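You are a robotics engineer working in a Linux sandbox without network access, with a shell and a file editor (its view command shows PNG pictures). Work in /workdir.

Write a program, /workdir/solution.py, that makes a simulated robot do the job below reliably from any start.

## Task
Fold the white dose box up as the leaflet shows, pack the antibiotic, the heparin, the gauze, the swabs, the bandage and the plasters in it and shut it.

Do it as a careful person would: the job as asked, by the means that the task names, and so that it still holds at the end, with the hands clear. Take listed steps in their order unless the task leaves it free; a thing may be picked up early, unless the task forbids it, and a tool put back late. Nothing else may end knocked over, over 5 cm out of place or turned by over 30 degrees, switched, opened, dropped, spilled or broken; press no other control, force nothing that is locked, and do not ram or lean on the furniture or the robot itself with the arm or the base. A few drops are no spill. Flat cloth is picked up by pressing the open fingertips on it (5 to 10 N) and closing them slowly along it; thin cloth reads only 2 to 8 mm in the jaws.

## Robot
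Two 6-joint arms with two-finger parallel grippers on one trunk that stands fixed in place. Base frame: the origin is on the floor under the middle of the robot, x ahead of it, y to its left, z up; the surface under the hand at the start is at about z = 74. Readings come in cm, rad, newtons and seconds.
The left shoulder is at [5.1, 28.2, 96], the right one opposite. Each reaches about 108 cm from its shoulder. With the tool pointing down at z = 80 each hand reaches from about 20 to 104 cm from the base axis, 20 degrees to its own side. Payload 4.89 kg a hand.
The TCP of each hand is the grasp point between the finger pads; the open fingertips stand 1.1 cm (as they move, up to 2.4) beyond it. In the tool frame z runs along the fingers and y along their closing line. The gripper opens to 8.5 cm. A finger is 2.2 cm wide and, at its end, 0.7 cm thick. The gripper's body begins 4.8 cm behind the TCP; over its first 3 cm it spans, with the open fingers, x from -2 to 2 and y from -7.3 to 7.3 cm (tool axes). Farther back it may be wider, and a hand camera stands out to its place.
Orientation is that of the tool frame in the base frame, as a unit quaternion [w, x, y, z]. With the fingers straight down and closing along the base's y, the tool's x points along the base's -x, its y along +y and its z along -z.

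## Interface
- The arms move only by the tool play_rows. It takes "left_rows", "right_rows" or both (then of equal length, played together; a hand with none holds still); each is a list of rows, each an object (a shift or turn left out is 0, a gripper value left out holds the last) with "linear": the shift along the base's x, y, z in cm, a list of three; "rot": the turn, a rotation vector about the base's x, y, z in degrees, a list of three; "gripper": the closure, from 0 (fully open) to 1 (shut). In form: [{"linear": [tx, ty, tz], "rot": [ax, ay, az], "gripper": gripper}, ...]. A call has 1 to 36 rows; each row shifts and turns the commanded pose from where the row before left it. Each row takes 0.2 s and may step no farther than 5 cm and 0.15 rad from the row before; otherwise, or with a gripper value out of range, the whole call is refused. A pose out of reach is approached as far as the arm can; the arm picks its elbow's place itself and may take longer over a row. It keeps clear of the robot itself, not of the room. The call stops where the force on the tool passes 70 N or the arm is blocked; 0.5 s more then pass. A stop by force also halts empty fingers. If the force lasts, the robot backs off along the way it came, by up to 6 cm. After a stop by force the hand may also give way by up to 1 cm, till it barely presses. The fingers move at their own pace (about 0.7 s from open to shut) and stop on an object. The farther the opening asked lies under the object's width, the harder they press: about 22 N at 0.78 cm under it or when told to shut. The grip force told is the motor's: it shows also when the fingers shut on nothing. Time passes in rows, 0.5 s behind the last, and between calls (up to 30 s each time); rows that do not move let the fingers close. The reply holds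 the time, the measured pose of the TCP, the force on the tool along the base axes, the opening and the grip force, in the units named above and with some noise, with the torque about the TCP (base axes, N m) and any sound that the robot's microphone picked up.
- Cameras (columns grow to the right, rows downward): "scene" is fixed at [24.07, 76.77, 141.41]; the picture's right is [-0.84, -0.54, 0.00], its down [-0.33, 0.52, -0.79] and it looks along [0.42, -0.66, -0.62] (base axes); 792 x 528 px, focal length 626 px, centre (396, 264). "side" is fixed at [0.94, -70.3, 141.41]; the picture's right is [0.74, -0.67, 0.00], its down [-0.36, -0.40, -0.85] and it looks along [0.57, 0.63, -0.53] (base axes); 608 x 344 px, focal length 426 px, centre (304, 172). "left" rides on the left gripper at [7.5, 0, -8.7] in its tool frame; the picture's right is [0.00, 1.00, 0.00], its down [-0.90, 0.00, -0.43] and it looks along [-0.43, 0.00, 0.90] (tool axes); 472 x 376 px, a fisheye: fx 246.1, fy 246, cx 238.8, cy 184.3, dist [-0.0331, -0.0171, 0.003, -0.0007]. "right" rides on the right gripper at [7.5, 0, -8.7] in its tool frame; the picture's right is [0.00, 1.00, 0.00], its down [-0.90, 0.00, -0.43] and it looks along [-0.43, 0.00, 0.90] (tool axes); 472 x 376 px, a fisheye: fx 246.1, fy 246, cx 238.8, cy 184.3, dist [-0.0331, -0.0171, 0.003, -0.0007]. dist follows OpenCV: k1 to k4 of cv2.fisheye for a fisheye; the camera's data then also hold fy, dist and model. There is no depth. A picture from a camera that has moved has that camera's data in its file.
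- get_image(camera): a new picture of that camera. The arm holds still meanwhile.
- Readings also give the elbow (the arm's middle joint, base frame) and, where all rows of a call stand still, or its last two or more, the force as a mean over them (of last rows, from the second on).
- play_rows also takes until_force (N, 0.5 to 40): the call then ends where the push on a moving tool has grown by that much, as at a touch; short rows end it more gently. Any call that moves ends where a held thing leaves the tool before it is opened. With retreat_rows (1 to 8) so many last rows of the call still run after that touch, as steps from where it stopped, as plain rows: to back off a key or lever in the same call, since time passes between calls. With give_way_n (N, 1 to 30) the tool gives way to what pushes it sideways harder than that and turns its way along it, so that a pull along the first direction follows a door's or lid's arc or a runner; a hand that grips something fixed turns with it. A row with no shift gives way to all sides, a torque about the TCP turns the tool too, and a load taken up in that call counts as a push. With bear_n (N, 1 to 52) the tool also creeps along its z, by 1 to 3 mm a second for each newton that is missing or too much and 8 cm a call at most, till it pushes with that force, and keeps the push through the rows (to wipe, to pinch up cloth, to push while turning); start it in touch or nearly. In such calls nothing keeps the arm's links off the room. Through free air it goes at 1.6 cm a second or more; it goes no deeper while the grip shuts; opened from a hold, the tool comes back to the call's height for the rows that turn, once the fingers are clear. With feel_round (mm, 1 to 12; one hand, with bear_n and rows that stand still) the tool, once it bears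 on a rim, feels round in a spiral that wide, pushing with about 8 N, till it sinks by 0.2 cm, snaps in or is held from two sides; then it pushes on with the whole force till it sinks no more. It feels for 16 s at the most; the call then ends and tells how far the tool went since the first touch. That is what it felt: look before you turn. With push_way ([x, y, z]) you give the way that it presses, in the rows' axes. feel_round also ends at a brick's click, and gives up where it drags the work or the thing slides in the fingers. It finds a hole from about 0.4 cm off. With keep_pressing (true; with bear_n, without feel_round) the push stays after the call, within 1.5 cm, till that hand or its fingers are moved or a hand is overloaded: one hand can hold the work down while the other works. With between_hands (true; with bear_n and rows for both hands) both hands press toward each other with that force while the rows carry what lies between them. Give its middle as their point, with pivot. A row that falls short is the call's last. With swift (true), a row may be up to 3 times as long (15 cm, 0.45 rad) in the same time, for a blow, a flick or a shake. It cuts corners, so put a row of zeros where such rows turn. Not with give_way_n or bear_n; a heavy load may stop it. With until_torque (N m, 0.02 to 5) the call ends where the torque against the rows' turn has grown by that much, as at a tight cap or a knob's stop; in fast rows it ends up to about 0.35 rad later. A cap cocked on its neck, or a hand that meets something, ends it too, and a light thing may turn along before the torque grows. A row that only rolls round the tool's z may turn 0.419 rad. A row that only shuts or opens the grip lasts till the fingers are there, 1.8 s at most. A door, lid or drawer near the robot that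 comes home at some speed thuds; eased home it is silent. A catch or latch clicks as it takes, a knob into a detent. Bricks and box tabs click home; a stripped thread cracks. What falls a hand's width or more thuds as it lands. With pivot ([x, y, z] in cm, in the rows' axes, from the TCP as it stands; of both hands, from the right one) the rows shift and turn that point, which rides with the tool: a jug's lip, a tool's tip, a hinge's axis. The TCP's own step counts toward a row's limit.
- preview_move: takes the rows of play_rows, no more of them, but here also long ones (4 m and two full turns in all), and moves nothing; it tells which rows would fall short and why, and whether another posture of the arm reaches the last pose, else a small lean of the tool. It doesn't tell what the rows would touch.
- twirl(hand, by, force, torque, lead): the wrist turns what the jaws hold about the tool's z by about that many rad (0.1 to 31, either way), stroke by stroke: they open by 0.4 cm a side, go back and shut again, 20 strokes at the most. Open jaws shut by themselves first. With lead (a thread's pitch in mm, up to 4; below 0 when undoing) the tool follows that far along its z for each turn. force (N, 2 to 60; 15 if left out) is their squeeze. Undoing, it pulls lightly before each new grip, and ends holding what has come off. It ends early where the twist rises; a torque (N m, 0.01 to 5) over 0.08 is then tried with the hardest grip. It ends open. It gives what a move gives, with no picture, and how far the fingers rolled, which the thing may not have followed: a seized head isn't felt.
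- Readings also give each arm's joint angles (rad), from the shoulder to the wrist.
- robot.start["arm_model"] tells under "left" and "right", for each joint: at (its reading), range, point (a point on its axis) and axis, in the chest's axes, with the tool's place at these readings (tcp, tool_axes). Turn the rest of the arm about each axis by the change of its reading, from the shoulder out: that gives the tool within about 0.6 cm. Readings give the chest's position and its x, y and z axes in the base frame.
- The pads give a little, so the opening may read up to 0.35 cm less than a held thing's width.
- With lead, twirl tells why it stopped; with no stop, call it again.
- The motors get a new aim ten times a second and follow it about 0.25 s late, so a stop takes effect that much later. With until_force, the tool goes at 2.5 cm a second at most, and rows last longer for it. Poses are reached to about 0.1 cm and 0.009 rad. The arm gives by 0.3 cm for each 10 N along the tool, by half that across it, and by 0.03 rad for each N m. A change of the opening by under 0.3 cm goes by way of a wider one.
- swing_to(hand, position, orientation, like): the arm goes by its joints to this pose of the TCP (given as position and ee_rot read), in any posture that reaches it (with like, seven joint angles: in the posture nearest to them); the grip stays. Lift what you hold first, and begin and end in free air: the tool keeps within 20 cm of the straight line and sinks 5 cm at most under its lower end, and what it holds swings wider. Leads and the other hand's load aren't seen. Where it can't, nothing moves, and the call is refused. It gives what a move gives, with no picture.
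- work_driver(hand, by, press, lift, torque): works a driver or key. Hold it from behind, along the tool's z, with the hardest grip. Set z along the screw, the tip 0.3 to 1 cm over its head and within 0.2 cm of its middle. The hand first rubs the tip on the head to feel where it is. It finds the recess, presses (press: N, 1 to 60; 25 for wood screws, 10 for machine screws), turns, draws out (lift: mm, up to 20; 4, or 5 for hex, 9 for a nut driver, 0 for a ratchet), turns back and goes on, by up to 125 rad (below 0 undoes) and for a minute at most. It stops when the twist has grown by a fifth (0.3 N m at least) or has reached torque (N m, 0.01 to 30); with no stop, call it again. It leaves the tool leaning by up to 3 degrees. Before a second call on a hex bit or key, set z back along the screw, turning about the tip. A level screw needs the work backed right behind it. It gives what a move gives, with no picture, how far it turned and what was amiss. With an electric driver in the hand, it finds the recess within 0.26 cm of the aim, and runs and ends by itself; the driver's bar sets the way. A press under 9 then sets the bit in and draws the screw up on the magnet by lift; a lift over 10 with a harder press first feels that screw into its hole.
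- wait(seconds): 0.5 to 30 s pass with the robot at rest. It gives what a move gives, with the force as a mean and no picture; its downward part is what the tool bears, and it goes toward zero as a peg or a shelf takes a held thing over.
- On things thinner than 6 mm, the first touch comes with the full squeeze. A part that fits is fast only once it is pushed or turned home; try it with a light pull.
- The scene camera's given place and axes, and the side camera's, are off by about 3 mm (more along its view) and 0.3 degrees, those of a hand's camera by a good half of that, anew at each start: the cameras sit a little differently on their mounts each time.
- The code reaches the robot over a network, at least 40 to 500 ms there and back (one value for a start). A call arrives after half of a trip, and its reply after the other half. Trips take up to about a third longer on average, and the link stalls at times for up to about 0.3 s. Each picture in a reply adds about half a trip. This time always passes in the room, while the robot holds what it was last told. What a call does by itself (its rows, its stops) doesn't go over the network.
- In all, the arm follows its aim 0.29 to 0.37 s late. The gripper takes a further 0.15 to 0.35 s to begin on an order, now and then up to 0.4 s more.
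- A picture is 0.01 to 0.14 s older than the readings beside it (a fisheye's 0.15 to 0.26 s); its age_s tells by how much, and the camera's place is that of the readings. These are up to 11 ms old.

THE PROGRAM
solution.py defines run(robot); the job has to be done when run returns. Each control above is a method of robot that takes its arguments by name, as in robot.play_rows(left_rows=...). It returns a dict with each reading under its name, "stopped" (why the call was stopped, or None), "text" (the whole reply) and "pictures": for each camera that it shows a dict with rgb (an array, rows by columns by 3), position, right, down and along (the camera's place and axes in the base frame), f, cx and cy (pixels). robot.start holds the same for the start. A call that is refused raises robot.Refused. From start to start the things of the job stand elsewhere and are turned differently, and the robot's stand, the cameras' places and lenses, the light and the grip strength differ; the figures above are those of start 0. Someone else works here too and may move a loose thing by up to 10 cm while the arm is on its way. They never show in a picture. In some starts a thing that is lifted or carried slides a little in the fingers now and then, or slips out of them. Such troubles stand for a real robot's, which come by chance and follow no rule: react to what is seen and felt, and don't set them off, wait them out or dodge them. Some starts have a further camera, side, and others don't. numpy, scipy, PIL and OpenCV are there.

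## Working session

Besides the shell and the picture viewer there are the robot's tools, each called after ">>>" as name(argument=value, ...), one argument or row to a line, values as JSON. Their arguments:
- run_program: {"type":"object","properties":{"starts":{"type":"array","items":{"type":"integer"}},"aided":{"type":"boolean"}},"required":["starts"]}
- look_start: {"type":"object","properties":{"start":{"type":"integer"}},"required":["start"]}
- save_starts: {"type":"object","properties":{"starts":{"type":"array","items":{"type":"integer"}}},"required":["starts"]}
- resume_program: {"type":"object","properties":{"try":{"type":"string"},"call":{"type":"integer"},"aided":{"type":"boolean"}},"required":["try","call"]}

Start 0 reads:
t: 0.0
left_position: [60.89, 25.13, 106.83]
left_ee_rot: [0.0, 0.0, 1.0, 0.0]
left_force: [-0.4, -0.5, -0.2]
left_moment: [-0.01, -0.03, 0.02]
left_opening: 8.5
left_grasp_force: 0.1
left_joint angles: [0.063, 0.171, 0.0, 1.576, 1.747, 1.571, 0.063]
left_elbow: [13.43, 40.71, 138.01]
right_position: [53.37, -17.1, 107.94]
right_ee_rot: [0.0, 0.0, 1.0, 0.0]
right_force: [0.9, 0.2, -0.3]
right_moment: [-0.01, 0.0, -0.04]
right_opening: 8.52
right_grasp_force: 0.1
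right_joint angles: [0.23, 0.073, 0.0, 1.658, 1.731, 1.571, 0.23]
right_elbow: [9.26, -40.65, 138.47]
chest position: [-0.01, -0.0, 95.99]
chest axes: [[1.0, 0.0, 0.0], [0.0, 1.0, 0.0], [0.0, 0.0, 1.0]]
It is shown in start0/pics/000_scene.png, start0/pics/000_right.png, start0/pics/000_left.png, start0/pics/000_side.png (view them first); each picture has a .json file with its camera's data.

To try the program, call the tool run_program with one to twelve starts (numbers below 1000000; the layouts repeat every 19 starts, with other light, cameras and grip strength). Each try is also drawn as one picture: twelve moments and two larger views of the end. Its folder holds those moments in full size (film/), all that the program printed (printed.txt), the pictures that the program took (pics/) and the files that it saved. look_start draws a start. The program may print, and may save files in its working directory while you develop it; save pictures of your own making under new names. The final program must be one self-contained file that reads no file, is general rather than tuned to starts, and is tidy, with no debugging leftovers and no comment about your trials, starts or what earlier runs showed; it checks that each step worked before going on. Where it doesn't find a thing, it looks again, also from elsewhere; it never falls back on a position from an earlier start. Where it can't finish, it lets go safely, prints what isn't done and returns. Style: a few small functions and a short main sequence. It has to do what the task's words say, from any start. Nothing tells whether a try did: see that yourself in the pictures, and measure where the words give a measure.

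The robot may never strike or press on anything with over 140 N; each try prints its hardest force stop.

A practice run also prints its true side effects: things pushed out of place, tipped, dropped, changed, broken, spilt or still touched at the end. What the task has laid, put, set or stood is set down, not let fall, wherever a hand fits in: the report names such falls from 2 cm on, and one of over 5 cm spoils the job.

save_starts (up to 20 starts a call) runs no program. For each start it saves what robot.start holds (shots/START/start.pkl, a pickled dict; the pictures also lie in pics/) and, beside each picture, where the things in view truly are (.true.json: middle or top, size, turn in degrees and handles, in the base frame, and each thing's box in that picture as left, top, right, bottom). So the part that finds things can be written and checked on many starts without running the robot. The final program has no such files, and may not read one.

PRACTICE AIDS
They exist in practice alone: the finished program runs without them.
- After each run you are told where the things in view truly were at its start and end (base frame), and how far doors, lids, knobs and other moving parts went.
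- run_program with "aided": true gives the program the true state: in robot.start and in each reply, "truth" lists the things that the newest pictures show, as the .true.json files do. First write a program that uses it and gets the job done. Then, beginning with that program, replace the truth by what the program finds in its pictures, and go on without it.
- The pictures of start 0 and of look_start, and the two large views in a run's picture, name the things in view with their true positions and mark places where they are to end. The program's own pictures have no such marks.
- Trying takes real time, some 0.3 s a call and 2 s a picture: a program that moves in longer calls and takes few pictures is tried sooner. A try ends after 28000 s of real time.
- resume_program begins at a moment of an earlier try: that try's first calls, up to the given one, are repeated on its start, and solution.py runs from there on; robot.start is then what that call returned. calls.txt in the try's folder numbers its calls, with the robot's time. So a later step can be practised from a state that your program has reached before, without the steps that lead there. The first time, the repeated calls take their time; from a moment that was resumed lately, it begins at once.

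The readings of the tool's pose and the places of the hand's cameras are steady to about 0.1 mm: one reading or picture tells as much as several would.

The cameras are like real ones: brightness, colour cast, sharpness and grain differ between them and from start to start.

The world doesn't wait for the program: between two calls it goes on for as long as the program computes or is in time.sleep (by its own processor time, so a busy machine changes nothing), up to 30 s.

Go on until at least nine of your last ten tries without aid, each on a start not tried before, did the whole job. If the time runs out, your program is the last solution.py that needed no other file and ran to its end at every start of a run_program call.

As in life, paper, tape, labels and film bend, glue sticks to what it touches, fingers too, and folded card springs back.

```bash
cd /workdir; ls -laR . | head -50; cat start0/pics/*.json | head -200; nproc; free -g; python3 -c "import cv2, scipy, numpy; print(cv2.__version__, scipy.__version__, numpy.__version__)"
```

```text
.:
total 16
drwxr-xr-x  4 agent agent 4096 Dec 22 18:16 .
drwxr-xr-x 22 root  root  4096 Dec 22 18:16 ..
drwxr-xr-x  2 agent agent 4096 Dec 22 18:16 pics
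drwxr-xr-x  3 agent agent 4096 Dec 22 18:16 start0

./pics:
total 8
drwxr-xr-x 2 agent agent 4096 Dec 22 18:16 .
drwxr-xr-x 4 agent agent 4096 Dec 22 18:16 ..

./start0:
total 12
drwxr-xr-x 3 agent agent 4096 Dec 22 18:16 .
drwxr-xr-x 4 agent agent 4096 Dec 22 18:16 ..
drwxr-xr-x 2 agent agent 4096 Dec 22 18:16 pics

./start0/pics:
total 1364
drwxr-xr-x 2 agent agent   4096 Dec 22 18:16 .
drwxr-xr-x 3 agent agent   4096 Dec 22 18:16 ..
-rw-r--r-- 1 agent agent    272 Jan  1  1970 000_left.json
-rw-r--r-- 1 agent agent 239499 Jan  1  1970 000_left.png
-rw-r--r-- 1 agent agent    271 Jan  1  1970 000_right.json
-rw-r--r-- 1 agent agent 240212 Jan  1  1970 000_right.png
-rw-r--r-- 1 agent agent    195 Jan  1  1970 000_scene.json
-rw-r--r-- 1 agent agent 558414 Jan  1  1970 000_scene.png
-rw-r--r-- 1 agent agent    195 Jan  1  1970 000_side.json
-rw-r--r-- 1 agent agent 326744 Jan  1  1970 000_side.png
{"position": [53.32, 25.14, 115.57], "right": [-0.0003, 1.0, -0.0007], "down": [0.9021, 0.0006, 0.4313], "along": [0.4313, -0.0005, -0.9021], "f": 246.1, "cx": 238.8, "cy": 184.3, "fy": 246.0, "dist": [-0.0331, -0.0171, 0.003, -0.0007], "model": "fisheye", "age_s": 0.223}{"position": [45.86, -17.18, 116.59], "right": [0.0002, 1.0, -0.0001], "down": [0.9024, -0.0001, 0.431], "along": [0.431, -0.0002, -0.9024], "f": 246.1, "cx": 238.8, "cy": 184.3, "fy": 246.0, "dist": [-0.0331, -0.0171, 0.003, -0.0007], "model": "fisheye", "age_s": 0.233}{"position": [24.07, 76.77, 141.41], "right": [-0.8434, -0.5373, 0.0], "down": [-0.3314, 0.5201, -0.7872], "along": [0.423, -0.6639, -0.6167], "f": 626.0, "cx": 396.0, "cy": 264.0, "age_s": 0.04}{"position": [0.94, -70.3, 141.41], "right": [0.7413, -0.6712, 0.0], "down": [-0.3588, -0.3963, -0.8451], "along": [0.5673, 0.6265, -0.5346], "f": 425.5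, "cx": 304.0, "cy": 172.0, "age_s": 0.032}2
               total        used        free      shared  buff/cache   available
Mem:               3           0           3           0           0           3
Swap:              0           0           0
4.12.0 1.16.1 2.3.5
```

View /workdir/start0/pics/000_scene.png

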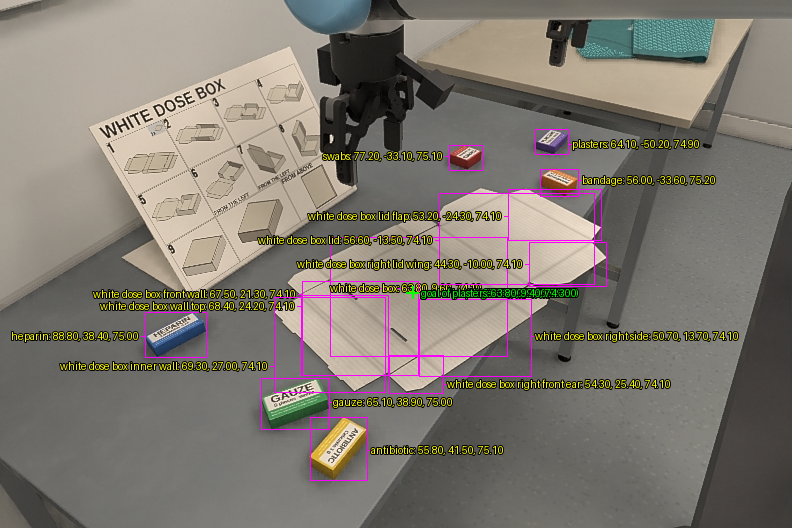

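View /workdir/start0/pics/000_right.png

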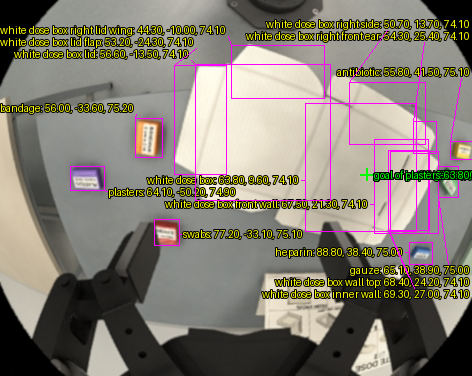

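View /workdir/start0/pics/000_left.png

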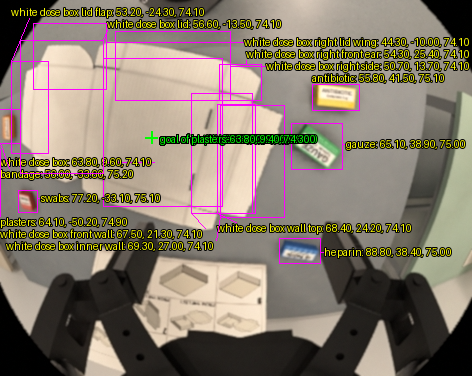

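View /workdir/start0/pics/000_side.png

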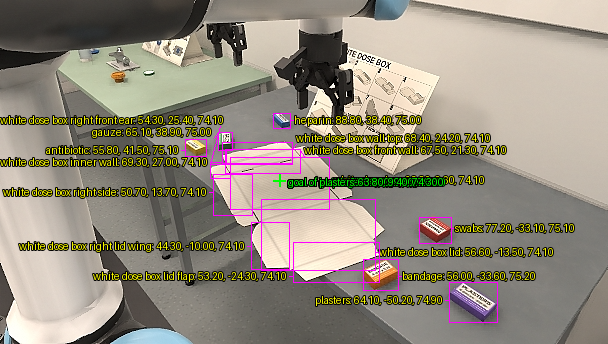

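>>> save_starts(
  starts=[0,1,2,3,4,5,6,7,8,9,10,11,12,13,14,15,16,17,18],
)

```text
shots/0: start.pkl, pics/000_scene.true.json, pics/000_right.true.json, pics/000_left.true.json, pics/000_side.true.json
shots/1: start.pkl, pics/000_scene.true.json, pics/000_right.true.json, pics/000_left.true.json, pics/000_side.true.json
shots/2: start.pkl, pics/000_scene.true.json, pics/000_right.true.json, pics/000_left.true.json, pics/000_side.true.json
shots/3: start.pkl, pics/000_scene.true.json, pics/000_right.true.json, pics/000_left.true.json, pics/000_side.true.json
shots/4: start.pkl, pics/000_scene.true.json, pics/000_right.true.json, pics/000_left.true.json, pics/000_side.true.json
shots/5: start.pkl, pics/000_scene.true.json, pics/000_right.true.json, pics/000_left.true.json, pics/000_side.true.json
shots/6: start.pkl, pics/000_scene.true.json, pics/000_right.true.json, pics/000_left.true.json, pics/000_side.true.json
shots/7: start.pkl, pics/000_scene.true.json, pics/000_right.true.json, pics/000_left.true.json, pics/000_side.true.json
shots/8: start.pkl, pics/000_scene.true.json, pics/000_right.true.json, pics/000_left.true.json, pics/000_side.true.json
shots/9: start.pkl, pics/000_scene.true.json, pics/000_right.true.json, pics/000_left.true.json, pics/000_side.true.json
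shots/10: start.pkl, pics/000_scene.true.json, pics/000_right.true.json, pics/000_left.true.json, pics/000_side.true.json
shots/11: start.pkl, pics/000_scene.true.json, pics/000_right.true.json, pics/000_left.true.json, pics/000_side.true.json
shots/12: start.pkl, pics/000_scene.true.json, pics/000_right.true.json, pics/000_left.true.json, pics/000_side.true.json
shots/13: start.pkl, pics/000_scene.true.json, pics/000_right.true.json, pics/000_left.true.json, pics/000_side.true.json
shots/14: start.pkl, pics/000_scene.true.json, pics/000_right.true.json, pics/000_left.true.json, pics/000_side.true.json
shots/15: start.pkl, pics/000_scene.true.json, pics/000_right.true.json, pics/000_left.true.json, pics/000_side.true.json
shots/16: start.pkl, pics/000_scene.true.json, pics/000_right.true.json, pics/000_left.true.json, pics/000_side.true.json
shots/17: start.pkl, pics/000_scene.true.json, pics/000_right.true.json, pics/000_left.true.json, pics/000_side.true.json
shots/18: start.pkl, pics/000_scene.true.json, pics/000_right.true.json, pics/000_left.true.json, pics/000_side.true.json
```

```bash
cd /workdir; ls shots/0/pics; for f in shots/0/pics/*.true.json; do echo $f; cat $f; echo; done; python3 -c "
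import pickle
d=pickle.load(open('shots/0/start.pkl','rb'))
for k,v in d.items():
    if k=='pictures':
        for c,p in v.items(): print(c,{a:(b if a!='rgb' else b.shape) for a,b in p.items()})
    else: print(k,v)
"
```

```text
000_left.json
000_left.png
000_left.true.json
000_right.json
000_right.png
000_right.true.json
000_scene.json
000_scene.png
000_scene.true.json
000_side.json
000_side.png
000_side.true.json
shots/0/pics/000_left.true.json
{"time_s": 0.0, "things": [{"name": "white dose box", "centre": [63.8, 9.6, 74.1], "size": [22.3, 19.3, 0.3], "yaw": 163.0, "tilt": 0, "foot_top_z": [74.0, 74.3], "box": [103, 58, 222, 206]}, {"name": "antibiotic", "centre": [55.8, 41.5, 75.1], "size": [7.0, 3.6, 2.2], "yaw": 90.0, "tilt": 0, "foot_top_z": [74.0, 76.2], "box": [312, 84, 359, 110]}, {"name": "white dose box inside", "top": [63.8, 9.4, 74.3], "size": [19.6, 15.6], "yaw": 163.0}, {"name": "heparin", "centre": [88.8, 38.4, 75.0], "size": [8.0, 3.2, 2.0], "yaw": -105.0, "tilt": 0, "foot_top_z": [74.0, 76.0], "box": [279, 238, 320, 263]}, {"name": "gauze", "centre": [65.1, 38.9, 75.0], "size": [8.0, 4.2, 2.0], "yaw": -122.0, "tilt": 0, "foot_top_z": [74.0, 76.0], "box": [291, 123, 342, 169]}, {"name": "swabs", "centre": [77.2, -33.1, 75.1], "size": [5.4, 4.8, 2.2], "yaw": 83.0, "tilt": 0, "foot_top_z": [74.0, 76.2], "box": [18, 190, 37, 212]}, {"name": "bandage", "centre": [56.0, -33.6, 75.2], "size": [6.0, 4.0, 2.4], "yaw": -12.0, "tilt": 0, "foot_top_z": [74.0, 76.4], "box": [-2, 109, 20, 143]}, {"name": "plasters", "centre": [64.1, -50.2, 74.9], "size": [7.5, 4.5, 1.8], "yaw": -92.0, "tilt": 0, "foot_top_z": [74.0, 75.8], "box": [-16, 149, 0, 169]}, {"name": "white dose box right front ear", "centre": [54.3, 25.4, 74.1], "handles": [[55.4, 27.4, 74.1]], "moves":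 "turns", "axis": [0.95, -0.3, 0.0], "pivot": [53.4, 22.6, 74.1], "now": -0.0, "shut_open": [90.0, 0.0], "box": [219, 64, 261, 100]}, {"name": "white dose box wall top", "centre": [68.4, 24.2, 74.1], "moves": "turns", "axis": [0.95, -0.3, 0.0], "pivot": [68.3, 23.8, 74.1], "now": -0.0, "shut_open": [90.0, 0.0], "box": [217, 104, 255, 213]}, {"name": "white dose box front wall", "centre": [67.5, 21.3, 74.1], "moves": "turns", "axis": [0.95, -0.3, 0.0], "pivot": [66.7, 18.8, 74.1], "now": -0.0, "shut_open": [90.0, 0.0], "box": [191, 93, 252, 213]}, {"name": "white dose box inner wall", "centre": [69.3, 27.0, 74.1], "handles": [[69.8, 28.7, 74.1]], "moves": "turns", "axis": [0.95, -0.3, 0.0], "pivot": [68.5, 24.5, 74.1], "now": -0.0, "shut_open": [90.0, 0.0], "box": [220, 105, 284, 217]}, {"name": "white dose box lid", "centre": [56.6, -13.5, 74.1], "moves": "turns", "axis": [-0.95, 0.3, 0.0], "pivot": [59.4, -4.7, 74.1], "now": 0.0, "shut_open": [90.0, 0.0], "box": [20, 40, 103, 173]}, {"name": "white dose box lid flap", "centre": [53.2, -24.3, 74.1], "handles": [[52.8, -25.7, 74.1]], "moves": "turns", "axis": [-0.95, 0.3, 0.0], "pivot": [53.9, -22.2, 74.1], "now": 0.0, "shut_open": [90.0, 0.0], "box": [11, 61, 48, 153]}, {"name": "white dose box right lid wing", "centre": [44.3, -10.0, 74.1], "handles": [[42.4, -10.7, 74.1]], "moves": "turns", "axis": [0.3, 0.95, 0.0], "pivot": [46.4, -10.3, 74.1], "now": 0.0, "shut_open": [90.0, 0.0], "box": [33, 23, 106, 89]}, {"name": "white dose box right side", "centre": [50.7, 13.7, 74.1], "moves": "turns", "axis": [0.3, 0.95, 0.0], "pivot": [53.2, 12.9, 74.1], "now": 0.0, "shut_open": [90.0, 0.0], "box": [115, 31, 230, 100]}]}
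shots/0/pics/000_right.true.json
{"time_s": 0.0, "things": [{"name": "white dose box", "centre": [63.8, 9.6, 74.1], "size": [22.3, 19.3, 0.3], "yaw": 163.0, "tilt": 0, "foot_top_z": [74.0, 74.3], "box": [305, 103, 416, 231]}, {"name": "antibiotic", "centre": [55.8, 41.5, 75.1], "size": [7.0, 3.6, 2.2], "yaw": 90.0, "tilt": 0, "foot_top_z": [74.0, 76.2], "box": [450, 141, 472, 159]}, {"name": "white dose box inside", "top": [63.8, 9.4, 74.3], "size": [19.6, 15.6], "yaw": 163.0}, {"name": "heparin", "centre": [88.8, 38.4, 75.0], "size": [8.0, 3.2, 2.0], "yaw": -105.0, "tilt": 0, "foot_top_z": [74.0, 76.0], "box": [409, 242, 432, 264]}, {"name": "gauze", "centre": [65.1, 38.9, 75.0], "size": [8.0, 4.2, 2.0], "yaw": -122.0, "tilt": 0, "foot_top_z": [74.0, 76.0], "box": [438, 166, 458, 197]}, {"name": "swabs", "centre": [77.2, -33.1, 75.1], "size": [5.4, 4.8, 2.2], "yaw": 83.0, "tilt": 0, "foot_top_z": [74.0, 76.2], "box": [154, 219, 179, 245]}, {"name": "bandage", "centre": [56.0, -33.6, 75.2], "size": [6.0, 4.0, 2.4], "yaw": -12.0, "tilt": 0, "foot_top_z": [74.0, 76.4], "box": [135, 118, 162, 157]}, {"name": "plasters", "centre": [64.1, -50.2, 74.9], "size": [7.5, 4.5, 1.8], "yaw": -92.0, "tilt": 0, "foot_top_z": [74.0, 75.8], "box": [70, 166, 104, 190]}, {"name": "white dose box right front ear", "centre": [54.3, 25.4, 74.1], "handles": [[55.4, 27.4, 74.1]], "moves": "turns", "axis": [0.95, -0.3, 0.0], "pivot": [53.4, 22.6, 74.1], "now": -0.0, "shut_open": [90.0, 0.0], "box": [413, 121, 436, 153]}, {"name": "white dose box wall top", "centre": [68.4, 24.2, 74.1], "moves": "turns", "axis": [0.95, -0.3, 0.0], "pivot": [68.3, 23.8, 74.1], "now": -0.0, "shut_open": [90.0, 0.0], "box": [388, 150, 429, 230]}, {"name": "white dose box front wall", "centre": [67.5, 21.3, 74.1], "moves":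 "turns", "axis": [0.95, -0.3, 0.0], "pivot": [66.7, 18.8, 74.1], "now": -0.0, "shut_open": [90.0, 0.0], "box": [374, 139, 428, 233]}, {"name": "white dose box inner wall", "centre": [69.3, 27.0, 74.1], "handles": [[69.8, 28.7, 74.1]], "moves": "turns", "axis": [0.95, -0.3, 0.0], "pivot": [68.5, 24.5, 74.1], "now": -0.0, "shut_open": [90.0, 0.0], "box": [390, 151, 438, 233]}, {"name": "white dose box lid", "centre": [56.6, -13.5, 74.1], "moves": "turns", "axis": [-0.95, 0.3, 0.0], "pivot": [59.4, -4.7, 74.1], "now": 0.0, "shut_open": [90.0, 0.0], "box": [195, 64, 330, 200]}, {"name": "white dose box lid flap", "centre": [53.2, -24.3, 74.1], "handles": [[52.8, -25.7, 74.1]], "moves": "turns", "axis": [-0.95, 0.3, 0.0], "pivot": [53.9, -22.2, 74.1], "now": 0.0, "shut_open": [90.0, 0.0], "box": [174, 65, 226, 174]}, {"name": "white dose box right lid wing", "centre": [44.3, -10.0, 74.1], "handles": [[42.4, -10.7, 74.1]], "moves": "turns", "axis": [0.3, 0.95, 0.0], "pivot": [46.4, -10.3, 74.1], "now": 0.0, "shut_open": [90.0, 0.0], "box": [231, 45, 324, 98]}, {"name": "white dose box right side", "centre": [50.7, 13.7, 74.1], "moves": "turns", "axis": [0.3, 0.95, 0.0], "pivot": [53.2, 12.9, 74.1], "now": 0.0, "shut_open": [90.0, 0.0], "box": [349, 82, 425, 144]}]}
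shots/0/pics/000_scene.true.json
{"time_s": 0.0, "things": [{"name": "white dose box", "centre": [63.8, 9.6, 74.1], "size": [22.3, 19.3, 0.3], "yaw": 163.0, "tilt": 0, "foot_top_z": [74.0, 74.3], "box": [330, 237, 507, 356]}, {"name": "antibiotic", "centre": [55.8, 41.5, 75.1], "size": [7.0, 3.6, 2.2], "yaw": 90.0, "tilt": 0, "foot_top_z": [74.0, 76.2], "box": [310, 417, 367, 480]}, {"name": "white dose box inside", "top": [63.8, 9.4, 74.3], "size": [19.6, 15.6], "yaw": 163.0}, {"name": "heparin", "centre": [88.8, 38.4, 75.0], "size": [8.0, 3.2, 2.0], "yaw": -105.0, "tilt": 0, "foot_top_z": [74.0, 76.0], "box": [145, 312, 206, 357]}, {"name": "gauze", "centre": [65.1, 38.9, 75.0], "size": [8.0, 4.2, 2.0], "yaw": -122.0, "tilt": 0, "foot_top_z": [74.0, 76.0], "box": [261, 378, 329, 429]}, {"name": "swabs", "centre": [77.2, -33.1, 75.1], "size": [5.4, 4.8, 2.2], "yaw": 83.0, "tilt": 0, "foot_top_z": [74.0, 76.2], "box": [449, 145, 482, 170]}, {"name": "bandage", "centre": [56.0, -33.6, 75.2], "size": [6.0, 4.0, 2.4], "yaw": -12.0, "tilt": 0, "foot_top_z": [74.0, 76.4], "box": [540, 169, 578, 196]}, {"name": "plasters", "centre": [64.1, -50.2, 74.9], "size": [7.5, 4.5, 1.8], "yaw": -92.0, "tilt": 0, "foot_top_z": [74.0, 75.8], "box": [535, 129, 568, 154]}, {"name": "white dose box right front ear", "centre": [54.3, 25.4, 74.1], "handles": [[55.4, 27.4, 74.1]], "moves": "turns", "axis": [0.95, -0.3, 0.0], "pivot": [53.4, 22.6, 74.1], "now": -0.0, "shut_open": [90.0, 0.0], "box": [389, 355, 443, 393]}, {"name": "white dose box wall top", "centre": [68.4, 24.2, 74.1], "moves": "turns", "axis": [0.95, -0.3, 0.0], "pivot": [68.3, 23.8, 74.1], "now": -0.0, "shut_open": [90.0, 0.0], "box": [301, 295, 388, 375]}, {"name": "white dose box front wall", "centre": [67.5, 21.3, 74.1], "moves":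 "turns", "axis": [0.95, -0.3, 0.0], "pivot": [66.7, 18.8, 74.1], "now": -0.0, "shut_open": [90.0, 0.0], "box": [302, 281, 418, 375]}, {"name": "white dose box inner wall", "centre": [69.3, 27.0, 74.1], "handles": [[69.8, 28.7, 74.1]], "moves": "turns", "axis": [0.95, -0.3, 0.0], "pivot": [68.5, 24.5, 74.1], "now": -0.0, "shut_open": [90.0, 0.0], "box": [274, 297, 385, 392]}, {"name": "white dose box lid", "centre": [56.6, -13.5, 74.1], "moves": "turns", "axis": [-0.95, 0.3, 0.0], "pivot": [59.4, -4.7, 74.1], "now": 0.0, "shut_open": [90.0, 0.0], "box": [439, 193, 594, 284]}, {"name": "white dose box lid flap", "centre": [53.2, -24.3, 74.1], "handles": [[52.8, -25.7, 74.1]], "moves": "turns", "axis": [-0.95, 0.3, 0.0], "pivot": [53.9, -22.2, 74.1], "now": 0.0, "shut_open": [90.0, 0.0], "box": [508, 189, 601, 240]}, {"name": "white dose box right lid wing", "centre": [44.3, -10.0, 74.1], "handles": [[42.4, -10.7, 74.1]], "moves": "turns", "axis": [0.3, 0.95, 0.0], "pivot": [46.4, -10.3, 74.1], "now": 0.0, "shut_open": [90.0, 0.0], "box": [529, 242, 606, 286]}, {"name": "white dose box right side", "centre": [50.7, 13.7, 74.1], "moves": "turns", "axis": [0.3, 0.95, 0.0], "pivot": [53.2, 12.9, 74.1], "now": 0.0, "shut_open": [90.0, 0.0], "box": [419, 299, 531, 376]}]}
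shots/0/pics/000_side.true.json
{"time_s": 0.0, "things": [{"name": "white dose box", "centre": [63.8, 9.6, 74.1], "size": [22.3, 19.3, 0.3], "yaw": 163.0, "tilt": 0, "foot_top_z": [74.0, 74.3], "box": [230, 157, 329, 209]}, {"name": "antibiotic", "centre": [55.8, 41.5, 75.1], "size": [7.0, 3.6, 2.2], "yaw": 90.0, "tilt": 0, "foot_top_z": [74.0, 76.2], "box": [185, 139, 206, 156]}, {"name": "white dose box inside", "top": [63.8, 9.4, 74.3], "size": [19.6, 15.6], "yaw": 163.0}, {"name": "heparin", "centre": [88.8, 38.4, 75.0], "size": [8.0, 3.2, 2.0], "yaw": -105.0, "tilt": 0, "foot_top_z": [74.0, 76.0], "box": [273, 113, 290, 128]}, {"name": "gauze", "centre": [65.1, 38.9, 75.0], "size": [8.0, 4.2, 2.0], "yaw": -122.0, "tilt": 0, "foot_top_z": [74.0, 76.0], "box": [218, 132, 232, 150]}, {"name": "swabs", "centre": [77.2, -33.1, 75.1], "size": [5.4, 4.8, 2.2], "yaw": 83.0, "tilt": 0, "foot_top_z": [74.0, 76.2], "box": [419, 217, 451, 243]}, {"name": "bandage", "centre": [56.0, -33.6, 75.2], "size": [6.0, 4.0, 2.4], "yaw": -12.0, "tilt": 0, "foot_top_z": [74.0, 76.4], "box": [363, 259, 398, 290]}, {"name": "plasters", "centre": [64.1, -50.2, 74.9], "size": [7.5, 4.5, 1.8], "yaw": -92.0, "tilt": 0, "foot_top_z": [74.0, 75.8], "box": [449, 282, 497, 322]}, {"name": "white dose box right front ear", "centre": [54.3, 25.4, 74.1], "handles": [[55.4, 27.4, 74.1]], "moves": "turns", "axis": [0.95, -0.3, 0.0], "pivot": [53.4, 22.6, 74.1], "now": -0.0, "shut_open": [90.0, 0.0], "box": [210, 164, 230, 178]}, {"name": "white dose box wall top", "centre": [68.4, 24.2, 74.1], "moves": "turns", "axis": [0.95, -0.3, 0.0], "pivot": [68.3, 23.8, 74.1], "now": -0.0, "shut_open": [90.0, 0.0], "box": [226, 149, 292, 164]}, {"name": "white dose box front wall", "centre": [67.5, 21.3, 74.1], "moves":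 "turns", "axis": [0.95, -0.3, 0.0], "pivot": [66.7, 18.8, 74.1], "now": -0.0, "shut_open": [90.0, 0.0], "box": [225, 149, 300, 173]}, {"name": "white dose box inner wall", "centre": [69.3, 27.0, 74.1], "handles": [[69.8, 28.7, 74.1]], "moves": "turns", "axis": [0.95, -0.3, 0.0], "pivot": [68.5, 24.5, 74.1], "now": -0.0, "shut_open": [90.0, 0.0], "box": [222, 142, 292, 163]}, {"name": "white dose box lid", "centre": [56.6, -13.5, 74.1], "moves": "turns", "axis": [-0.95, 0.3, 0.0], "pivot": [59.4, -4.7, 74.1], "now": 0.0, "shut_open": [90.0, 0.0], "box": [261, 199, 375, 270]}, {"name": "white dose box lid flap", "centre": [53.2, -24.3, 74.1], "handles": [[52.8, -25.7, 74.1]], "moves": "turns", "axis": [-0.95, 0.3, 0.0], "pivot": [53.9, -22.2, 74.1], "now": 0.0, "shut_open": [90.0, 0.0], "box": [293, 242, 379, 282]}, {"name": "white dose box right lid wing", "centre": [44.3, -10.0, 74.1], "handles": [[42.4, -10.7, 74.1]], "moves": "turns", "axis": [0.3, 0.95, 0.0], "pivot": [46.4, -10.3, 74.1], "now": 0.0, "shut_open": [90.0, 0.0], "box": [251, 222, 289, 269]}, {"name": "white dose box right side", "centre": [50.7, 13.7, 74.1], "moves": "turns", "axis": [0.3, 0.95, 0.0], "pivot": [53.2, 12.9, 74.1], "now": 0.0, "shut_open": [90.0, 0.0], "box": [213, 174, 252, 215]}]}
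stopped None
text t: 0.0
left_position: [60.89, 25.13, 106.83]
left_ee_rot: [0.0, 0.0, 1.0, 0.0]
left_force: [-0.4, -0.5, -0.2]
left_moment: [-0.01, -0.03, 0.02]
left_opening: 8.5
left_grasp_force: 0.1
left_joint angles: [0.063, 0.171, 0.0, 1.576, 1.747, 1.571, 0.063]
left_elbow: [13.43, 40.71, 138.01]
right_position: [53.37, -17.1, 107.94]
right_ee_rot: [0.0, 0.0, 1.0, 0.0]
right_force: [0.9, 0.2, -0.3]
right_moment: [-0.01, 0.0, -0.04]
right_opening: 8.52
right_grasp_force: 0.1
right_joint angles: [0.23, 0.073, 0.0, 1.658, 1.731, 1.571, 0.23]
right_elbow: [9.26, -40.65, 138.47]
chest position: [-0.01, -0.0, 95.99]
chest axes: [[1.0, 0.0, 0.0], [0.0, 1.0, 0.0], [0.0, 0.0, 1.0]]
t 0.0
left_position [60.89, 25.13, 106.83]
left_ee_rot [0.0, 0.0, 1.0, 0.0]
left_force [-0.4, -0.5, -0.2]
left_moment [-0.01, -0.03, 0.02]
left_opening 8.5
left_grasp_force 0.1
left_joint angles [0.063, 0.171, 0.0, 1.576, 1.747, 1.571, 0.063]
left_elbow [13.43, 40.71, 138.01]
right_position [53.37, -17.1, 107.94]
right_ee_rot [0.0, 0.0, 1.0, 0.0]
right_force [0.9, 0.2, -0.3]
right_moment [-0.01, 0.0, -0.04]
right_opening 8.52
right_grasp_force 0.1
right_joint angles [0.23, 0.073, 0.0, 1.658, 1.731, 1.571, 0.23]
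right_elbow [9.26, -40.65, 138.47]
chest position [-0.01, -0.0, 95.99]
chest axes [[1.0, 0.0, 0.0], [0.0, 1.0, 0.0], [0.0, 0.0, 1.0]]
scene {'position': array([ 24.07,  76.77, 141.41]), 'right': array([-0.8434, -0.5373,  0.    ]), 'down': array([-0.3314,  0.5201, -0.7872]), 'along': array([ 0.423 , -0.6639, -0.6167]), 'f': 626.0, 'cx': 396.0, 'cy': 264.0, 'age_s': 0.04, 'rgb': (528, 792, 3)}
right {'position': array([ 45.86, -17.18, 116.59]), 'right': array([ 2.e-04,  1.e+00, -1.e-04]), 'down': array([ 9.024e-01, -1.000e-04,  4.310e-01]), 'along': array([ 4.310e-01, -2.000e-04, -9.024e-01]), 'f': 246.1, 'cx': 238.8, 'cy': 184.3, 'fy': 246.0, 'dist': array([-0.0331, -0.0171,  0.003 , -0.0007]), 'model': 'fisheye', 'age_s': 0.233, 'rgb': (376, 472, 3)}
left {'position': array([ 53.32,  25.14, 115.57]), 'right': array([-3.e-04,  1.e+00, -7.e-04]), 'down': array([9.021e-01, 6.000e-04, 4.313e-01]), 'along': array([ 4.313e-01, -5.000e-04, -9.021e-01]), 'f': 246.1, 'cx': 238.8, 'cy': 184.3, 'fy': 246.0, 'dist': array([-0.0331, -0.0171,  0.003 , -0.0007]), 'model': 'fisheye', 'age_s': 0.223, 'rgb': (376, 472, 3)}
side {'position': array([  0.94, -70.3 , 141.41]), 'right': array([ 0.7413, -0.6712,  0.    ]), 'down': array([-0.3588, -0.3963, -0.8451]), 'along': array([ 0.5673,  0.6265, -0.5346]), 'f': 425.5, 'cx': 304.0, 'cy': 172.0, 'age_s': 0.032, 'rgb': (344, 608, 3)}
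arm_model {'left': {'at': [0.06266, 0.17122, 0.0, 1.57533, 1.7469, 1.57045, 0.06283], 'range': [[-2.96706, 2.96706], [-1.65806, 1.95477], [0.0, 0.0], [0.03491, 2.86234], [-1.15192, 4.76475], [-2.96706, 2.96706], [-3.05433, 3.05433]], 'point': [[6.0, 42.0, 0.0], [5.14, 28.23, 0.0], [5.14, 28.23, 0.0], [13.19, 40.85, 41.88], [51.71, 38.43, 35.02], [50.91, 25.76, 35.02], [60.9, 25.13, 25.03]], 'axis': [[0.0, 0.0, -1.0], [0.0626, 0.998, 0.0], [0.0, 0.0, 0.0], [0.0626, 0.998, 0.0], [-0.0626, -0.998, 0.0], [0.998, -0.0626, 0.0004], [-0.0004, 0.0003, 1.0]], 'slides': [False, False, False, False, False, False, False], 'tcp': [60.9, 25.12, 10.82], 'tool_axes': [[-1.0, -0.0002, -0.0004], [-0.0002, 1.0, -0.0003], [0.0004, -0.0003, -1.0]]}, 'right': {'at': [0.23073, 0.07348, 0.0, 1.65754, 1.73102, 1.5708, 0.23091], 'range': [[-2.96706, 2.96706], [-1.65806, 1.95477], [0.0, 0.0], [0.03491, 2.86234], [-1.15192, 4.76475], [-2.96706, 2.96706], [-3.05433, 3.05433]], 'point': [[6.0, -42.0, 0.0], [2.84, -28.57, 0.0], [2.84, -28.57, 0.0], [8.88, -40.6, 42.38], [46.55, -31.75, 36.13], [43.65, -19.39, 36.13], [53.38, -17.1, 26.13]], 'axis': [[0.0, 0.0, 1.0], [-0.2288, 0.9735, 0.0], [0.0, 0.0, 0.0], [-0.2288, 0.9735, 0.0], [0.2288, -0.9735, 0.0], [-0.9735, -0.2288, 0.0], [0.0, 0.0, -1.0]], 'slides': [False, False, False, False, False, False, False], 'tcp': [53.38, -17.1, 11.92], 'tool_axes': [[-1.0, 0.0001, 0.0], [0.0001, 1.0, 0.0], [0.0, 0.0, -1.0]]}}
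```

View /workdir/shots/0/pics/000_scene.png

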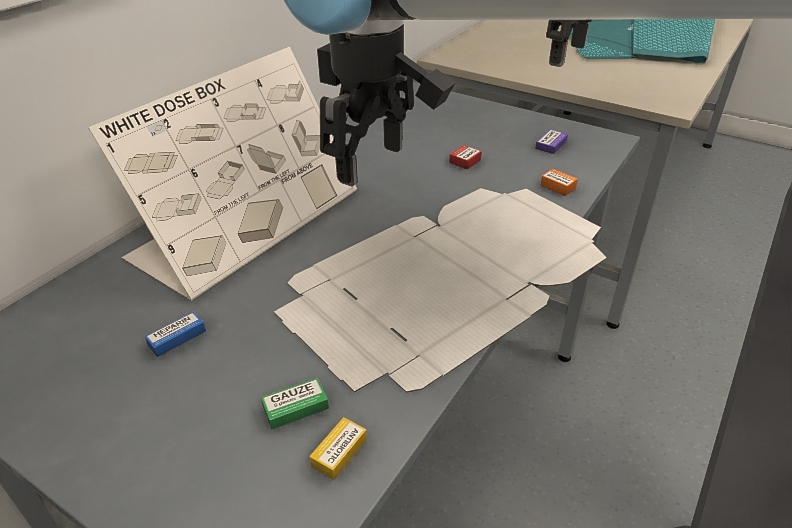

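```bash
cd /workdir; mkdir -p v; cat > mont.py <<'E'
import sys,cv2,numpy as np
def mont(files,out,cols,scale=1.0,labels=None):
    ims=[cv2.imread(f) if isinstance(f,str) else f for f in files]
    ims=[cv2.resize(i,None,fx=scale,fy=scale,interpolation=cv2.INTER_AREA if scale<1 else cv2.INTER_CUBIC) for i in ims]
    h=max(i.shape[0] for i in ims);w=max(i.shape[1] for i in ims)
    rows=(len(ims)+cols-1)//cols
    M=np.zeros((rows*h,cols*w,3),np.uint8)
    for k,i in enumerate(ims):
        r,c=divmod(k,cols);M[r*h:r*h+i.shape[0],c*w:c*w+i.shape[1]]=i
        l=labels[k] if labels else (files[k].split('/')[-1][:-4] if isinstance(files[k],str) else str(k))
        cv2.putText(M,l,(c*w+3,r*h+14),cv2.FONT_HERSHEY_SIMPLEX,0.5,(0,255,255),1)
    cv2.imwrite(out,M)
if __name__=='__main__':
    mont(sys.argv[4:],sys.argv[1],int(sys.argv[2]),float(sys.argv[3]))
E
python3 -c "
from mont import *
mont([f'shots/{i}/pics/000_scene.png' for i in range(1,10)],'v/a.png',3,0.75,[str(i) for i in range(1,10)])
mont([f'shots/{i}/pics/000_scene.png' for i in range(10,19)],'v/b.png',3,0.75,[str(i) for i in range(10,19)])
import json,glob,pickle
for i in range(19):
    T={}
    for f in glob.glob(f'shots/{i}/pics/*.true.json'):
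        for t in json.load(open(f))['things']: T[t['name']]=t
    d=pickle.load(open(f'shots/{i}/start.pkl','rb'))
    b=T['white dose box']
    print(i,b['centre'],b['size'],b['yaw'],T['white dose box inside']['size'],d['left_position'],d['right_position'],d['chest position'],d['chest axes'][0])
    print('   ',[(k,v['centre'],v['size'],v['yaw']) for k,v in T.items() if 'white' not in k])
    print('   ',[k[15:] for k in T if 'white' in k])
"
```

```text
0 [63.8, 9.6, 74.1] [22.3, 19.3, 0.3] 163.0 [19.6, 15.6] [60.89, 25.13, 106.83] [53.37, -17.1, 107.94] [-0.01, -0.0, 95.99] [1.0, 0.0, 0.0]
    [('antibiotic', [55.8, 41.5, 75.1], [7.0, 3.6, 2.2], 90.0), ('heparin', [88.8, 38.4, 75.0], [8.0, 3.2, 2.0], -105.0), ('gauze', [65.1, 38.9, 75.0], [8.0, 4.2, 2.0], -122.0), ('swabs', [77.2, -33.1, 75.1], [5.4, 4.8, 2.2], 83.0), ('bandage', [56.0, -33.6, 75.2], [6.0, 4.0, 2.4], -12.0), ('plasters', [64.1, -50.2, 74.9], [7.5, 4.5, 1.8], -92.0)]
    ['', 'inside', 'right front ear', 'wall top', 'front wall', 'inner wall', 'lid', 'lid flap', 'right lid wing', 'right side']
1 [55.3, 5.8, 74.1] [22.3, 19.3, 0.3] -180.0 [19.6, 15.6] [51.83, 29.87, 100.16] [70.56, -29.28, 103.11] [0.01, 0.0, 96.0] [1.0, 0.0004, 0.0]
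    [('antibiotic', [45.9, 40.7, 75.1], [7.0, 3.6, 2.2], -30.0), ('heparin', [62.2, 35.3, 75.0], [8.0, 3.2, 2.0], -82.0), ('gauze', [83.0, 32.9, 75.0], [8.0, 4.2, 2.0], 117.0), ('swabs', [86.0, -28.3, 75.1], [5.4, 4.8, 2.2], -157.0), ('bandage', [55.9, -40.1, 75.2], [6.0, 4.0, 2.4], -171.0), ('plasters', [77.2, -42.1, 74.9], [7.5, 4.5, 1.8], 83.0)]
    ['', 'inside', 'inner wall', 'wall top', 'front wall', 'right front ear', 'left lid wing', 'lid flap', 'left front ear', 'lid']
2 [70.5, 3.4, 74.1] [22.3, 19.3, 0.3] 161.0 [19.6, 15.6] [52.63, 19.3, 102.83] [56.63, -25.06, 101.87] [-0.0, -0.01, 96.0] [1.0, 0.0, 0.0]
    [('antibiotic', [64.9, 32.0, 75.1], [7.0, 3.6, 2.2], -71.0), ('heparin', [79.2, 34.7, 75.0], [8.0, 3.2, 2.0], 10.0), ('gauze', [83.3, 26.5, 75.0], [8.0, 4.2, 2.0], 154.0), ('swabs', [71.4, -39.5, 75.1], [5.4, 4.8, 2.2], -175.0), ('bandage', [71.1, -56.7, 75.2], [6.0, 4.0, 2.4], -53.0), ('plasters', [90.5, -37.1, 74.9], [7.5, 4.5, 1.8], 123.0)]
    ['', 'inside', 'lid flap', 'lid', 'right lid wing', 'right front ear', 'right side', 'left lid wing', 'back wall', 'right back ear']
3 [73.6, 0.2, 74.1] [22.3, 19.3, 0.3] -161.0 [19.6, 15.6] [66.11, 31.04, 98.8] [55.84, -30.34, 103.17] [0.02, 0.02, 96.0] [1.0, 0.0, 0.0]
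    [('antibiotic', [62.8, 35.3, 75.1], [7.0, 3.6, 2.2], -42.0), ('heparin', [68.1, 45.8, 75.0], [8.0, 3.2, 2.0], 53.0), ('gauze', [98.7, 27.5, 75.0], [8.0, 4.2, 2.0], -80.0), ('swabs', [62.2, -50.0, 75.1], [5.4, 4.8, 2.2], 105.0), ('bandage', [70.8, -40.8, 75.2], [6.0, 4.0, 2.4], -4.0), ('plasters', [81.0, -45.1, 74.9], [7.5, 4.5, 1.8], 108.0)]
    ['', 'inside', 'inner wall', 'wall top', 'front wall', 'right lid wing', 'left front ear', 'right back ear', 'right front ear', 'right side']
4 [70.7, 14.8, 74.1] [22.3, 19.3, 0.3] 171.0 [19.6, 15.6] [65.64, 28.49, 103.18] [53.16, -17.74, 104.71] [-0.0, -0.01, 96.01] [1.0, 0.0, 0.0]
    [('antibiotic', [94.3, 38.4, 75.1], [7.0, 3.6, 2.2], 157.0), ('heparin', [57.8, 39.6, 75.0], [8.0, 3.2, 2.0], 60.0), ('gauze', [79.2, 48.3, 75.0], [8.0, 4.2, 2.0], -103.0), ('swabs', [66.9, -32.9, 75.1], [5.4, 4.8, 2.2], -126.0), ('bandage', [52.5, -35.7, 75.2], [6.0, 4.0, 2.4], -101.0), ('plasters', [78.6, -41.7, 74.9], [7.5, 4.5, 1.8], 116.0)]
    ['', 'inside', 'right front ear', 'front wall', 'wall top', 'inner wall', 'right lid wing', 'right side', 'lid flap', 'lid']
5 [65.4, 0.4, 74.1] [22.3, 19.3, 0.3] -171.0 [19.6, 15.6] [55.05, 10.55, 105.07] [68.01, -35.53, 102.92] [-0.0, -0.01, 96.01] [1.0, 0.0004, 0.0]
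    [('antibiotic', [49.4, 26.1, 75.1], [7.0, 3.6, 2.2], -119.0), ('heparin', [68.4, 36.0, 75.0], [8.0, 3.2, 2.0], -37.0), ('gauze', [87.4, 14.0, 75.0], [8.0, 4.2, 2.0], -25.0), ('swabs', [57.9, -54.1, 75.1], [5.4, 4.8, 2.2], -134.0), ('bandage', [55.3, -38.3, 75.2], [6.0, 4.0, 2.4], 8.0), ('plasters', [75.6, -52.1, 74.9], [7.5, 4.5, 1.8], -142.0)]
    ['', 'inside', 'lid flap', 'lid', 'right front ear', 'front wall', 'wall top', 'right lid wing', 'inner wall', 'right side']
6 [66.0, 8.3, 74.1] [22.3, 19.3, 0.3] -169.0 [19.6, 15.6] [54.72, 23.78, 101.96] [65.71, -16.6, 98.78] [0.01, -0.0, 95.98] [1.0, 0.0004, 0.0]
    [('antibiotic', [78.4, 40.9, 75.1], [7.0, 3.6, 2.2], 67.0), ('heparin', [85.5, 51.2, 75.0], [8.0, 3.2, 2.0], -3.0), ('gauze', [62.2, 40.7, 75.0], [8.0, 4.2, 2.0], 143.0), ('swabs', [57.5, -30.9, 75.1], [5.4, 4.8, 2.2], -11.0), ('bandage', [86.9, -30.9, 75.2], [6.0, 4.0, 2.4], 95.0), ('plasters', [64.2, -43.0, 74.9], [7.5, 4.5, 1.8], -99.0)]
    ['', 'inside', 'lid', 'right lid wing', 'lid flap', 'back wall', 'right back ear', 'right front ear', 'inner wall', 'wall top']
7 [63.9, -2.2, 74.1] [22.3, 19.3, 0.3] -173.0 [19.6, 15.6] [53.37, 17.18, 99.26] [60.73, -41.72, 102.16] [-0.01, 0.0, 95.99] [1.0, 0.0, 0.0]
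    [('antibiotic', [50.8, 32.9, 75.1], [7.0, 3.6, 2.2], 107.0), ('heparin', [59.4, 24.5, 75.0], [8.0, 3.2, 2.0], 173.0), ('gauze', [81.1, 27.9, 75.0], [8.0, 4.2, 2.0], -100.0), ('swabs', [62.1, -48.4, 75.1], [5.4, 4.8, 2.2], 153.0), ('bandage', [75.7, -55.9, 75.2], [6.0, 4.0, 2.4], -174.0), ('plasters', [78.0, -46.4, 74.9], [7.5, 4.5, 1.8], 17.0)]
    ['', 'inside', 'inner wall', 'wall top', 'right front ear', 'front wall', 'lid flap', 'right lid wing', 'lid', 'right side']
8 [65.5, 6.3, 74.1] [22.3, 19.3, 0.3] 163.0 [19.6, 15.6] [62.56, 31.75, 100.63] [65.77, -25.65, 105.4] [0.01, -0.01, 96.0] [1.0, 0.0, 0.0]
    [('antibiotic', [71.4, 44.8, 75.1], [7.0, 3.6, 2.2], 164.0), ('heparin', [57.3, 38.1, 75.0], [8.0, 3.2, 2.0], -111.0), ('gauze', [85.4, 32.4, 75.0], [8.0, 4.2, 2.0], 30.0), ('swabs', [74.6, -35.4, 75.1], [5.4, 4.8, 2.2], -111.0), ('bandage', [72.0, -51.8, 75.2], [6.0, 4.0, 2.4], -30.0), ('plasters', [95.5, -40.9, 74.9], [7.5, 4.5, 1.8], -61.0)]
    ['', 'inside', 'right front ear', 'inner wall', 'wall top', 'front wall', 'left lid wing', 'lid flap', 'lid', 'right side']
9 [74.4, 13.1, 74.2] [22.3, 19.3, 0.3] -163.0 [19.6, 15.6] [52.31, 28.77, 101.5] [61.62, -20.13, 101.21] [-0.0, 0.01, 96.0] [1.0, 0.0, 0.0]
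    [('antibiotic', [69.6, 55.2, 75.1], [7.0, 3.6, 2.2], -99.0), ('heparin', [75.4, 42.0, 75.0], [8.0, 3.2, 2.0], -105.0), ('gauze', [101.8, 35.0, 75.0], [8.0, 4.2, 2.0], 80.0), ('swabs', [65.2, -25.3, 75.1], [5.4, 4.8, 2.2], -43.0), ('bandage', [61.0, -39.9, 75.2], [6.0, 4.0, 2.4], 117.0), ('plasters', [80.2, -35.6, 74.9], [7.5, 4.5, 1.8], 40.0)]
    ['', 'inside', 'right lid wing', 'right front ear', 'inner wall', 'right back ear', 'wall top', 'front wall', 'right side', 'lid']
10 [75.5, 11.0, 74.1] [22.3, 19.3, 0.3] -172.0 [19.6, 15.6] [62.14, 30.93, 106.82] [61.02, -23.96, 97.37] [-0.02, 0.0, 96.01] [1.0, 0.0, 0.0]
    [('antibiotic', [87.6, 37.6, 75.1], [7.0, 3.6, 2.2], -130.0), ('heparin', [65.7, 42.4, 75.0], [8.0, 3.2, 2.0], 109.0), ('gauze', [89.8, 50.6, 75.0], [8.0, 4.2, 2.0], -83.0), ('swabs', [73.3, -41.8, 75.1], [5.4, 4.8, 2.2], 171.0), ('bandage', [89.1, -50.2, 75.2], [6.0, 4.0, 2.4], -159.0), ('plasters', [93.3, -35.6, 74.9], [7.5, 4.5, 1.8], -121.0)]
    ['', 'inside', 'right lid wing', 'lid flap', 'right back ear', 'lid', 'right front ear', 'inner wall', 'wall top', 'front wall']
11 [73.7, 0.1, 74.1] [22.3, 19.3, 0.3] 170.0 [19.6, 15.6] [51.0, 23.29, 103.52] [56.52, -29.88, 107.47] [0.01, -0.0, 96.02] [1.0, 0.0, 0.0]
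    [('antibiotic', [69.1, 44.3, 75.1], [7.0, 3.6, 2.2], 64.0), ('heparin', [81.4, 25.5, 75.0], [8.0, 3.2, 2.0], -5.0), ('gauze', [96.8, 44.0, 75.0], [8.0, 4.2, 2.0], -135.0), ('swabs', [79.3, -47.4, 75.1], [5.4, 4.8, 2.2], 12.0), ('bandage', [61.1, -44.1, 75.2], [6.0, 4.0, 2.4], 172.0), ('plasters', [91.0, -45.4, 74.9], [7.5, 4.5, 1.8], 170.0)]
    ['', 'inside', 'right front ear', 'right lid wing', 'lid flap', 'lid', 'right side', 'right back ear', 'inner wall', 'wall top']
12 [77.0, 6.1, 74.1] [22.3, 19.3, 0.3] 177.0 [19.6, 15.6] [66.48, 30.18, 102.34] [57.53, -30.35, 107.38] [0.0, -0.0, 95.99] [1.0, 0.0004, 0.0]
    [('antibiotic', [71.8, 40.4, 75.1], [7.0, 3.6, 2.2], 114.0), ('heparin', [99.3, 32.1, 75.0], [8.0, 3.2, 2.0], 180.0), ('gauze', [88.4, 39.9, 75.0], [8.0, 4.2, 2.0], 58.0), ('swabs', [59.6, -37.7, 75.1], [5.4, 4.8, 2.2], -25.0), ('bandage', [70.2, -47.6, 75.2], [6.0, 4.0, 2.4], 120.0), ('plasters', [98.0, -35.4, 74.9], [7.5, 4.5, 1.8], 117.0)]
    ['', 'inside', 'right front ear', 'inner wall', 'wall top', 'front wall', 'right lid wing', 'right side', 'lid flap', 'left front ear']
13 [65.1, 6.3, 74.1] [22.3, 19.3, 0.3] 153.0 [19.6, 15.6] [54.32, 34.34, 100.15] [59.18, -24.21, 98.18] [0.01, -0.01, 95.99] [1.0, 0.0, 0.0]
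    [('antibiotic', [64.2, 44.2, 75.1], [7.0, 3.6, 2.2], -141.0), ('heparin', [58.0, 34.6, 75.0], [8.0, 3.2, 2.0], 129.0), ('gauze', [81.9, 44.2, 75.0], [8.0, 4.2, 2.0], 4.0), ('swabs', [65.3, -30.4, 75.1], [5.4, 4.8, 2.2], -178.0), ('bandage', [56.9, -36.0, 75.2], [6.0, 4.0, 2.4], 104.0), ('plasters', [78.9, -31.7, 74.9], [7.5, 4.5, 1.8], 41.0)]
    ['', 'inside', 'left lid wing', 'lid flap', 'lid', 'right front ear', 'left back ear', 'back wall', 'right lid wing', 'right side']
14 [61.2, -1.8, 74.1] [22.3, 19.3, 0.3] 162.0 [19.6, 15.6] [56.84, 20.89, 100.04] [55.59, -41.07, 97.24] [0.01, 0.01, 95.99] [1.0, 0.0, 0.0]
    [('antibiotic', [46.8, 24.6, 75.1], [7.0, 3.6, 2.2], -131.0), ('heparin', [70.8, 27.6, 75.0], [8.0, 3.2, 2.0], 68.0), ('gauze', [49.4, 33.4, 75.0], [8.0, 4.2, 2.0], -179.0), ('swabs', [55.2, -56.1, 75.1], [5.4, 4.8, 2.2], -176.0), ('bandage', [53.3, -47.4, 75.2], [6.0, 4.0, 2.4], 99.0), ('plasters', [71.0, -46.5, 74.9], [7.5, 4.5, 1.8], 155.0)]
    ['', 'inside', 'lid flap', 'right front ear', 'left lid wing', 'inner wall', 'lid', 'wall top', 'front wall', 'right side']
15 [70.1, 15.9, 74.1] [22.3, 19.3, 0.3] -176.0 [19.6, 15.6] [66.44, 45.69, 105.52] [64.2, -20.51, 104.04] [-0.02, -0.01, 96.0] [1.0, 0.0, 0.0]
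    [('antibiotic', [62.2, 43.2, 75.1], [7.0, 3.6, 2.2], -130.0), ('heparin', [47.9, 51.2, 75.0], [8.0, 3.2, 2.0], -72.0), ('gauze', [76.4, 48.6, 75.0], [8.0, 4.2, 2.0], 15.0), ('swabs', [47.9, -29.2, 75.1], [5.4, 4.8, 2.2], -61.0), ('bandage', [61.1, -43.3, 75.2], [6.0, 4.0, 2.4], 94.0), ('plasters', [85.6, -40.3, 74.9], [7.5, 4.5, 1.8], 121.0)]
    ['', 'inside', 'lid flap', 'right lid wing', 'lid', 'inner wall', 'wall top', 'front wall', 'right front ear', 'left lid wing']
16 [72.7, 5.6, 74.1] [22.3, 19.3, 0.3] -176.0 [19.6, 15.6] [53.7, 16.12, 106.25] [56.47, -25.61, 103.69] [0.0, -0.0, 96.0] [1.0, 0.0, 0.0]
    [('antibiotic', [52.3, 17.0, 75.1], [7.0, 3.6, 2.2], 84.0), ('heparin', [66.3, 35.7, 75.0], [8.0, 3.2, 2.0], -27.0), ('gauze', [87.0, 37.4, 75.0], [8.0, 4.2, 2.0], -80.0), ('swabs', [76.4, -41.2, 75.1], [5.4, 4.8, 2.2], -72.0), ('bandage', [62.8, -41.4, 75.2], [6.0, 4.0, 2.4], 161.0), ('plasters', [58.0, -57.0, 74.9], [7.5, 4.5, 1.8], -107.0)]
    ['', 'inside', 'right lid wing', 'right front ear', 'right side', 'right back ear', 'lid flap', 'lid', 'front wall', 'wall top']
17 [61.7, 4.3, 74.1] [22.3, 19.3, 0.3] -168.0 [19.6, 15.6] [61.42, 31.96, 98.87] [61.0, -32.57, 108.03] [-0.02, 0.0, 96.0] [1.0, 0.0004, 0.0]
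    [('antibiotic', [68.9, 39.2, 75.1], [7.0, 3.6, 2.2], 50.0), ('heparin', [54.0, 42.0, 75.0], [8.0, 3.2, 2.0], 55.0), ('gauze', [88.9, 25.8, 75.0], [8.0, 4.2, 2.0], 171.0), ('swabs', [58.2, -40.8, 75.1], [5.4, 4.8, 2.2], 161.0), ('bandage', [49.6, -39.5, 75.2], [6.0, 4.0, 2.4], 149.0), ('plasters', [81.9, -50.6, 74.9], [7.5, 4.5, 1.8], -66.0)]
    ['', 'inside', 'inner wall', 'wall top', 'front wall', 'left front ear', 'right front ear', 'lid flap', 'right lid wing', 'lid']
18 [78.0, -2.9, 74.1] [22.3, 19.3, 0.3] -169.0 [19.6, 15.6] [54.36, 13.6, 107.62] [59.44, -33.02, 100.09] [0.02, -0.0, 96.01] [1.0, 0.0004, 0.0]
    [('antibiotic', [62.8, 34.4, 75.1], [7.0, 3.6, 2.2], 70.0), ('heparin', [67.1, 43.6, 75.0], [8.0, 3.2, 2.0], 8.0), ('gauze', [77.1, 32.0, 75.0], [8.0, 4.2, 2.0], -15.0), ('swabs', [68.6, -53.9, 75.1], [5.4, 4.8, 2.2], 172.0), ('bandage', [83.7, -49.5, 75.2], [6.0, 4.0, 2.4], 88.0), ('plasters', [63.0, -41.3, 74.9], [7.5, 4.5, 1.8], -43.0)]
    ['', 'inside', 'right lid wing', 'right back ear', 'right front ear', 'lid', 'lid flap', 'back wall', 'right side', 'inner wall']
```

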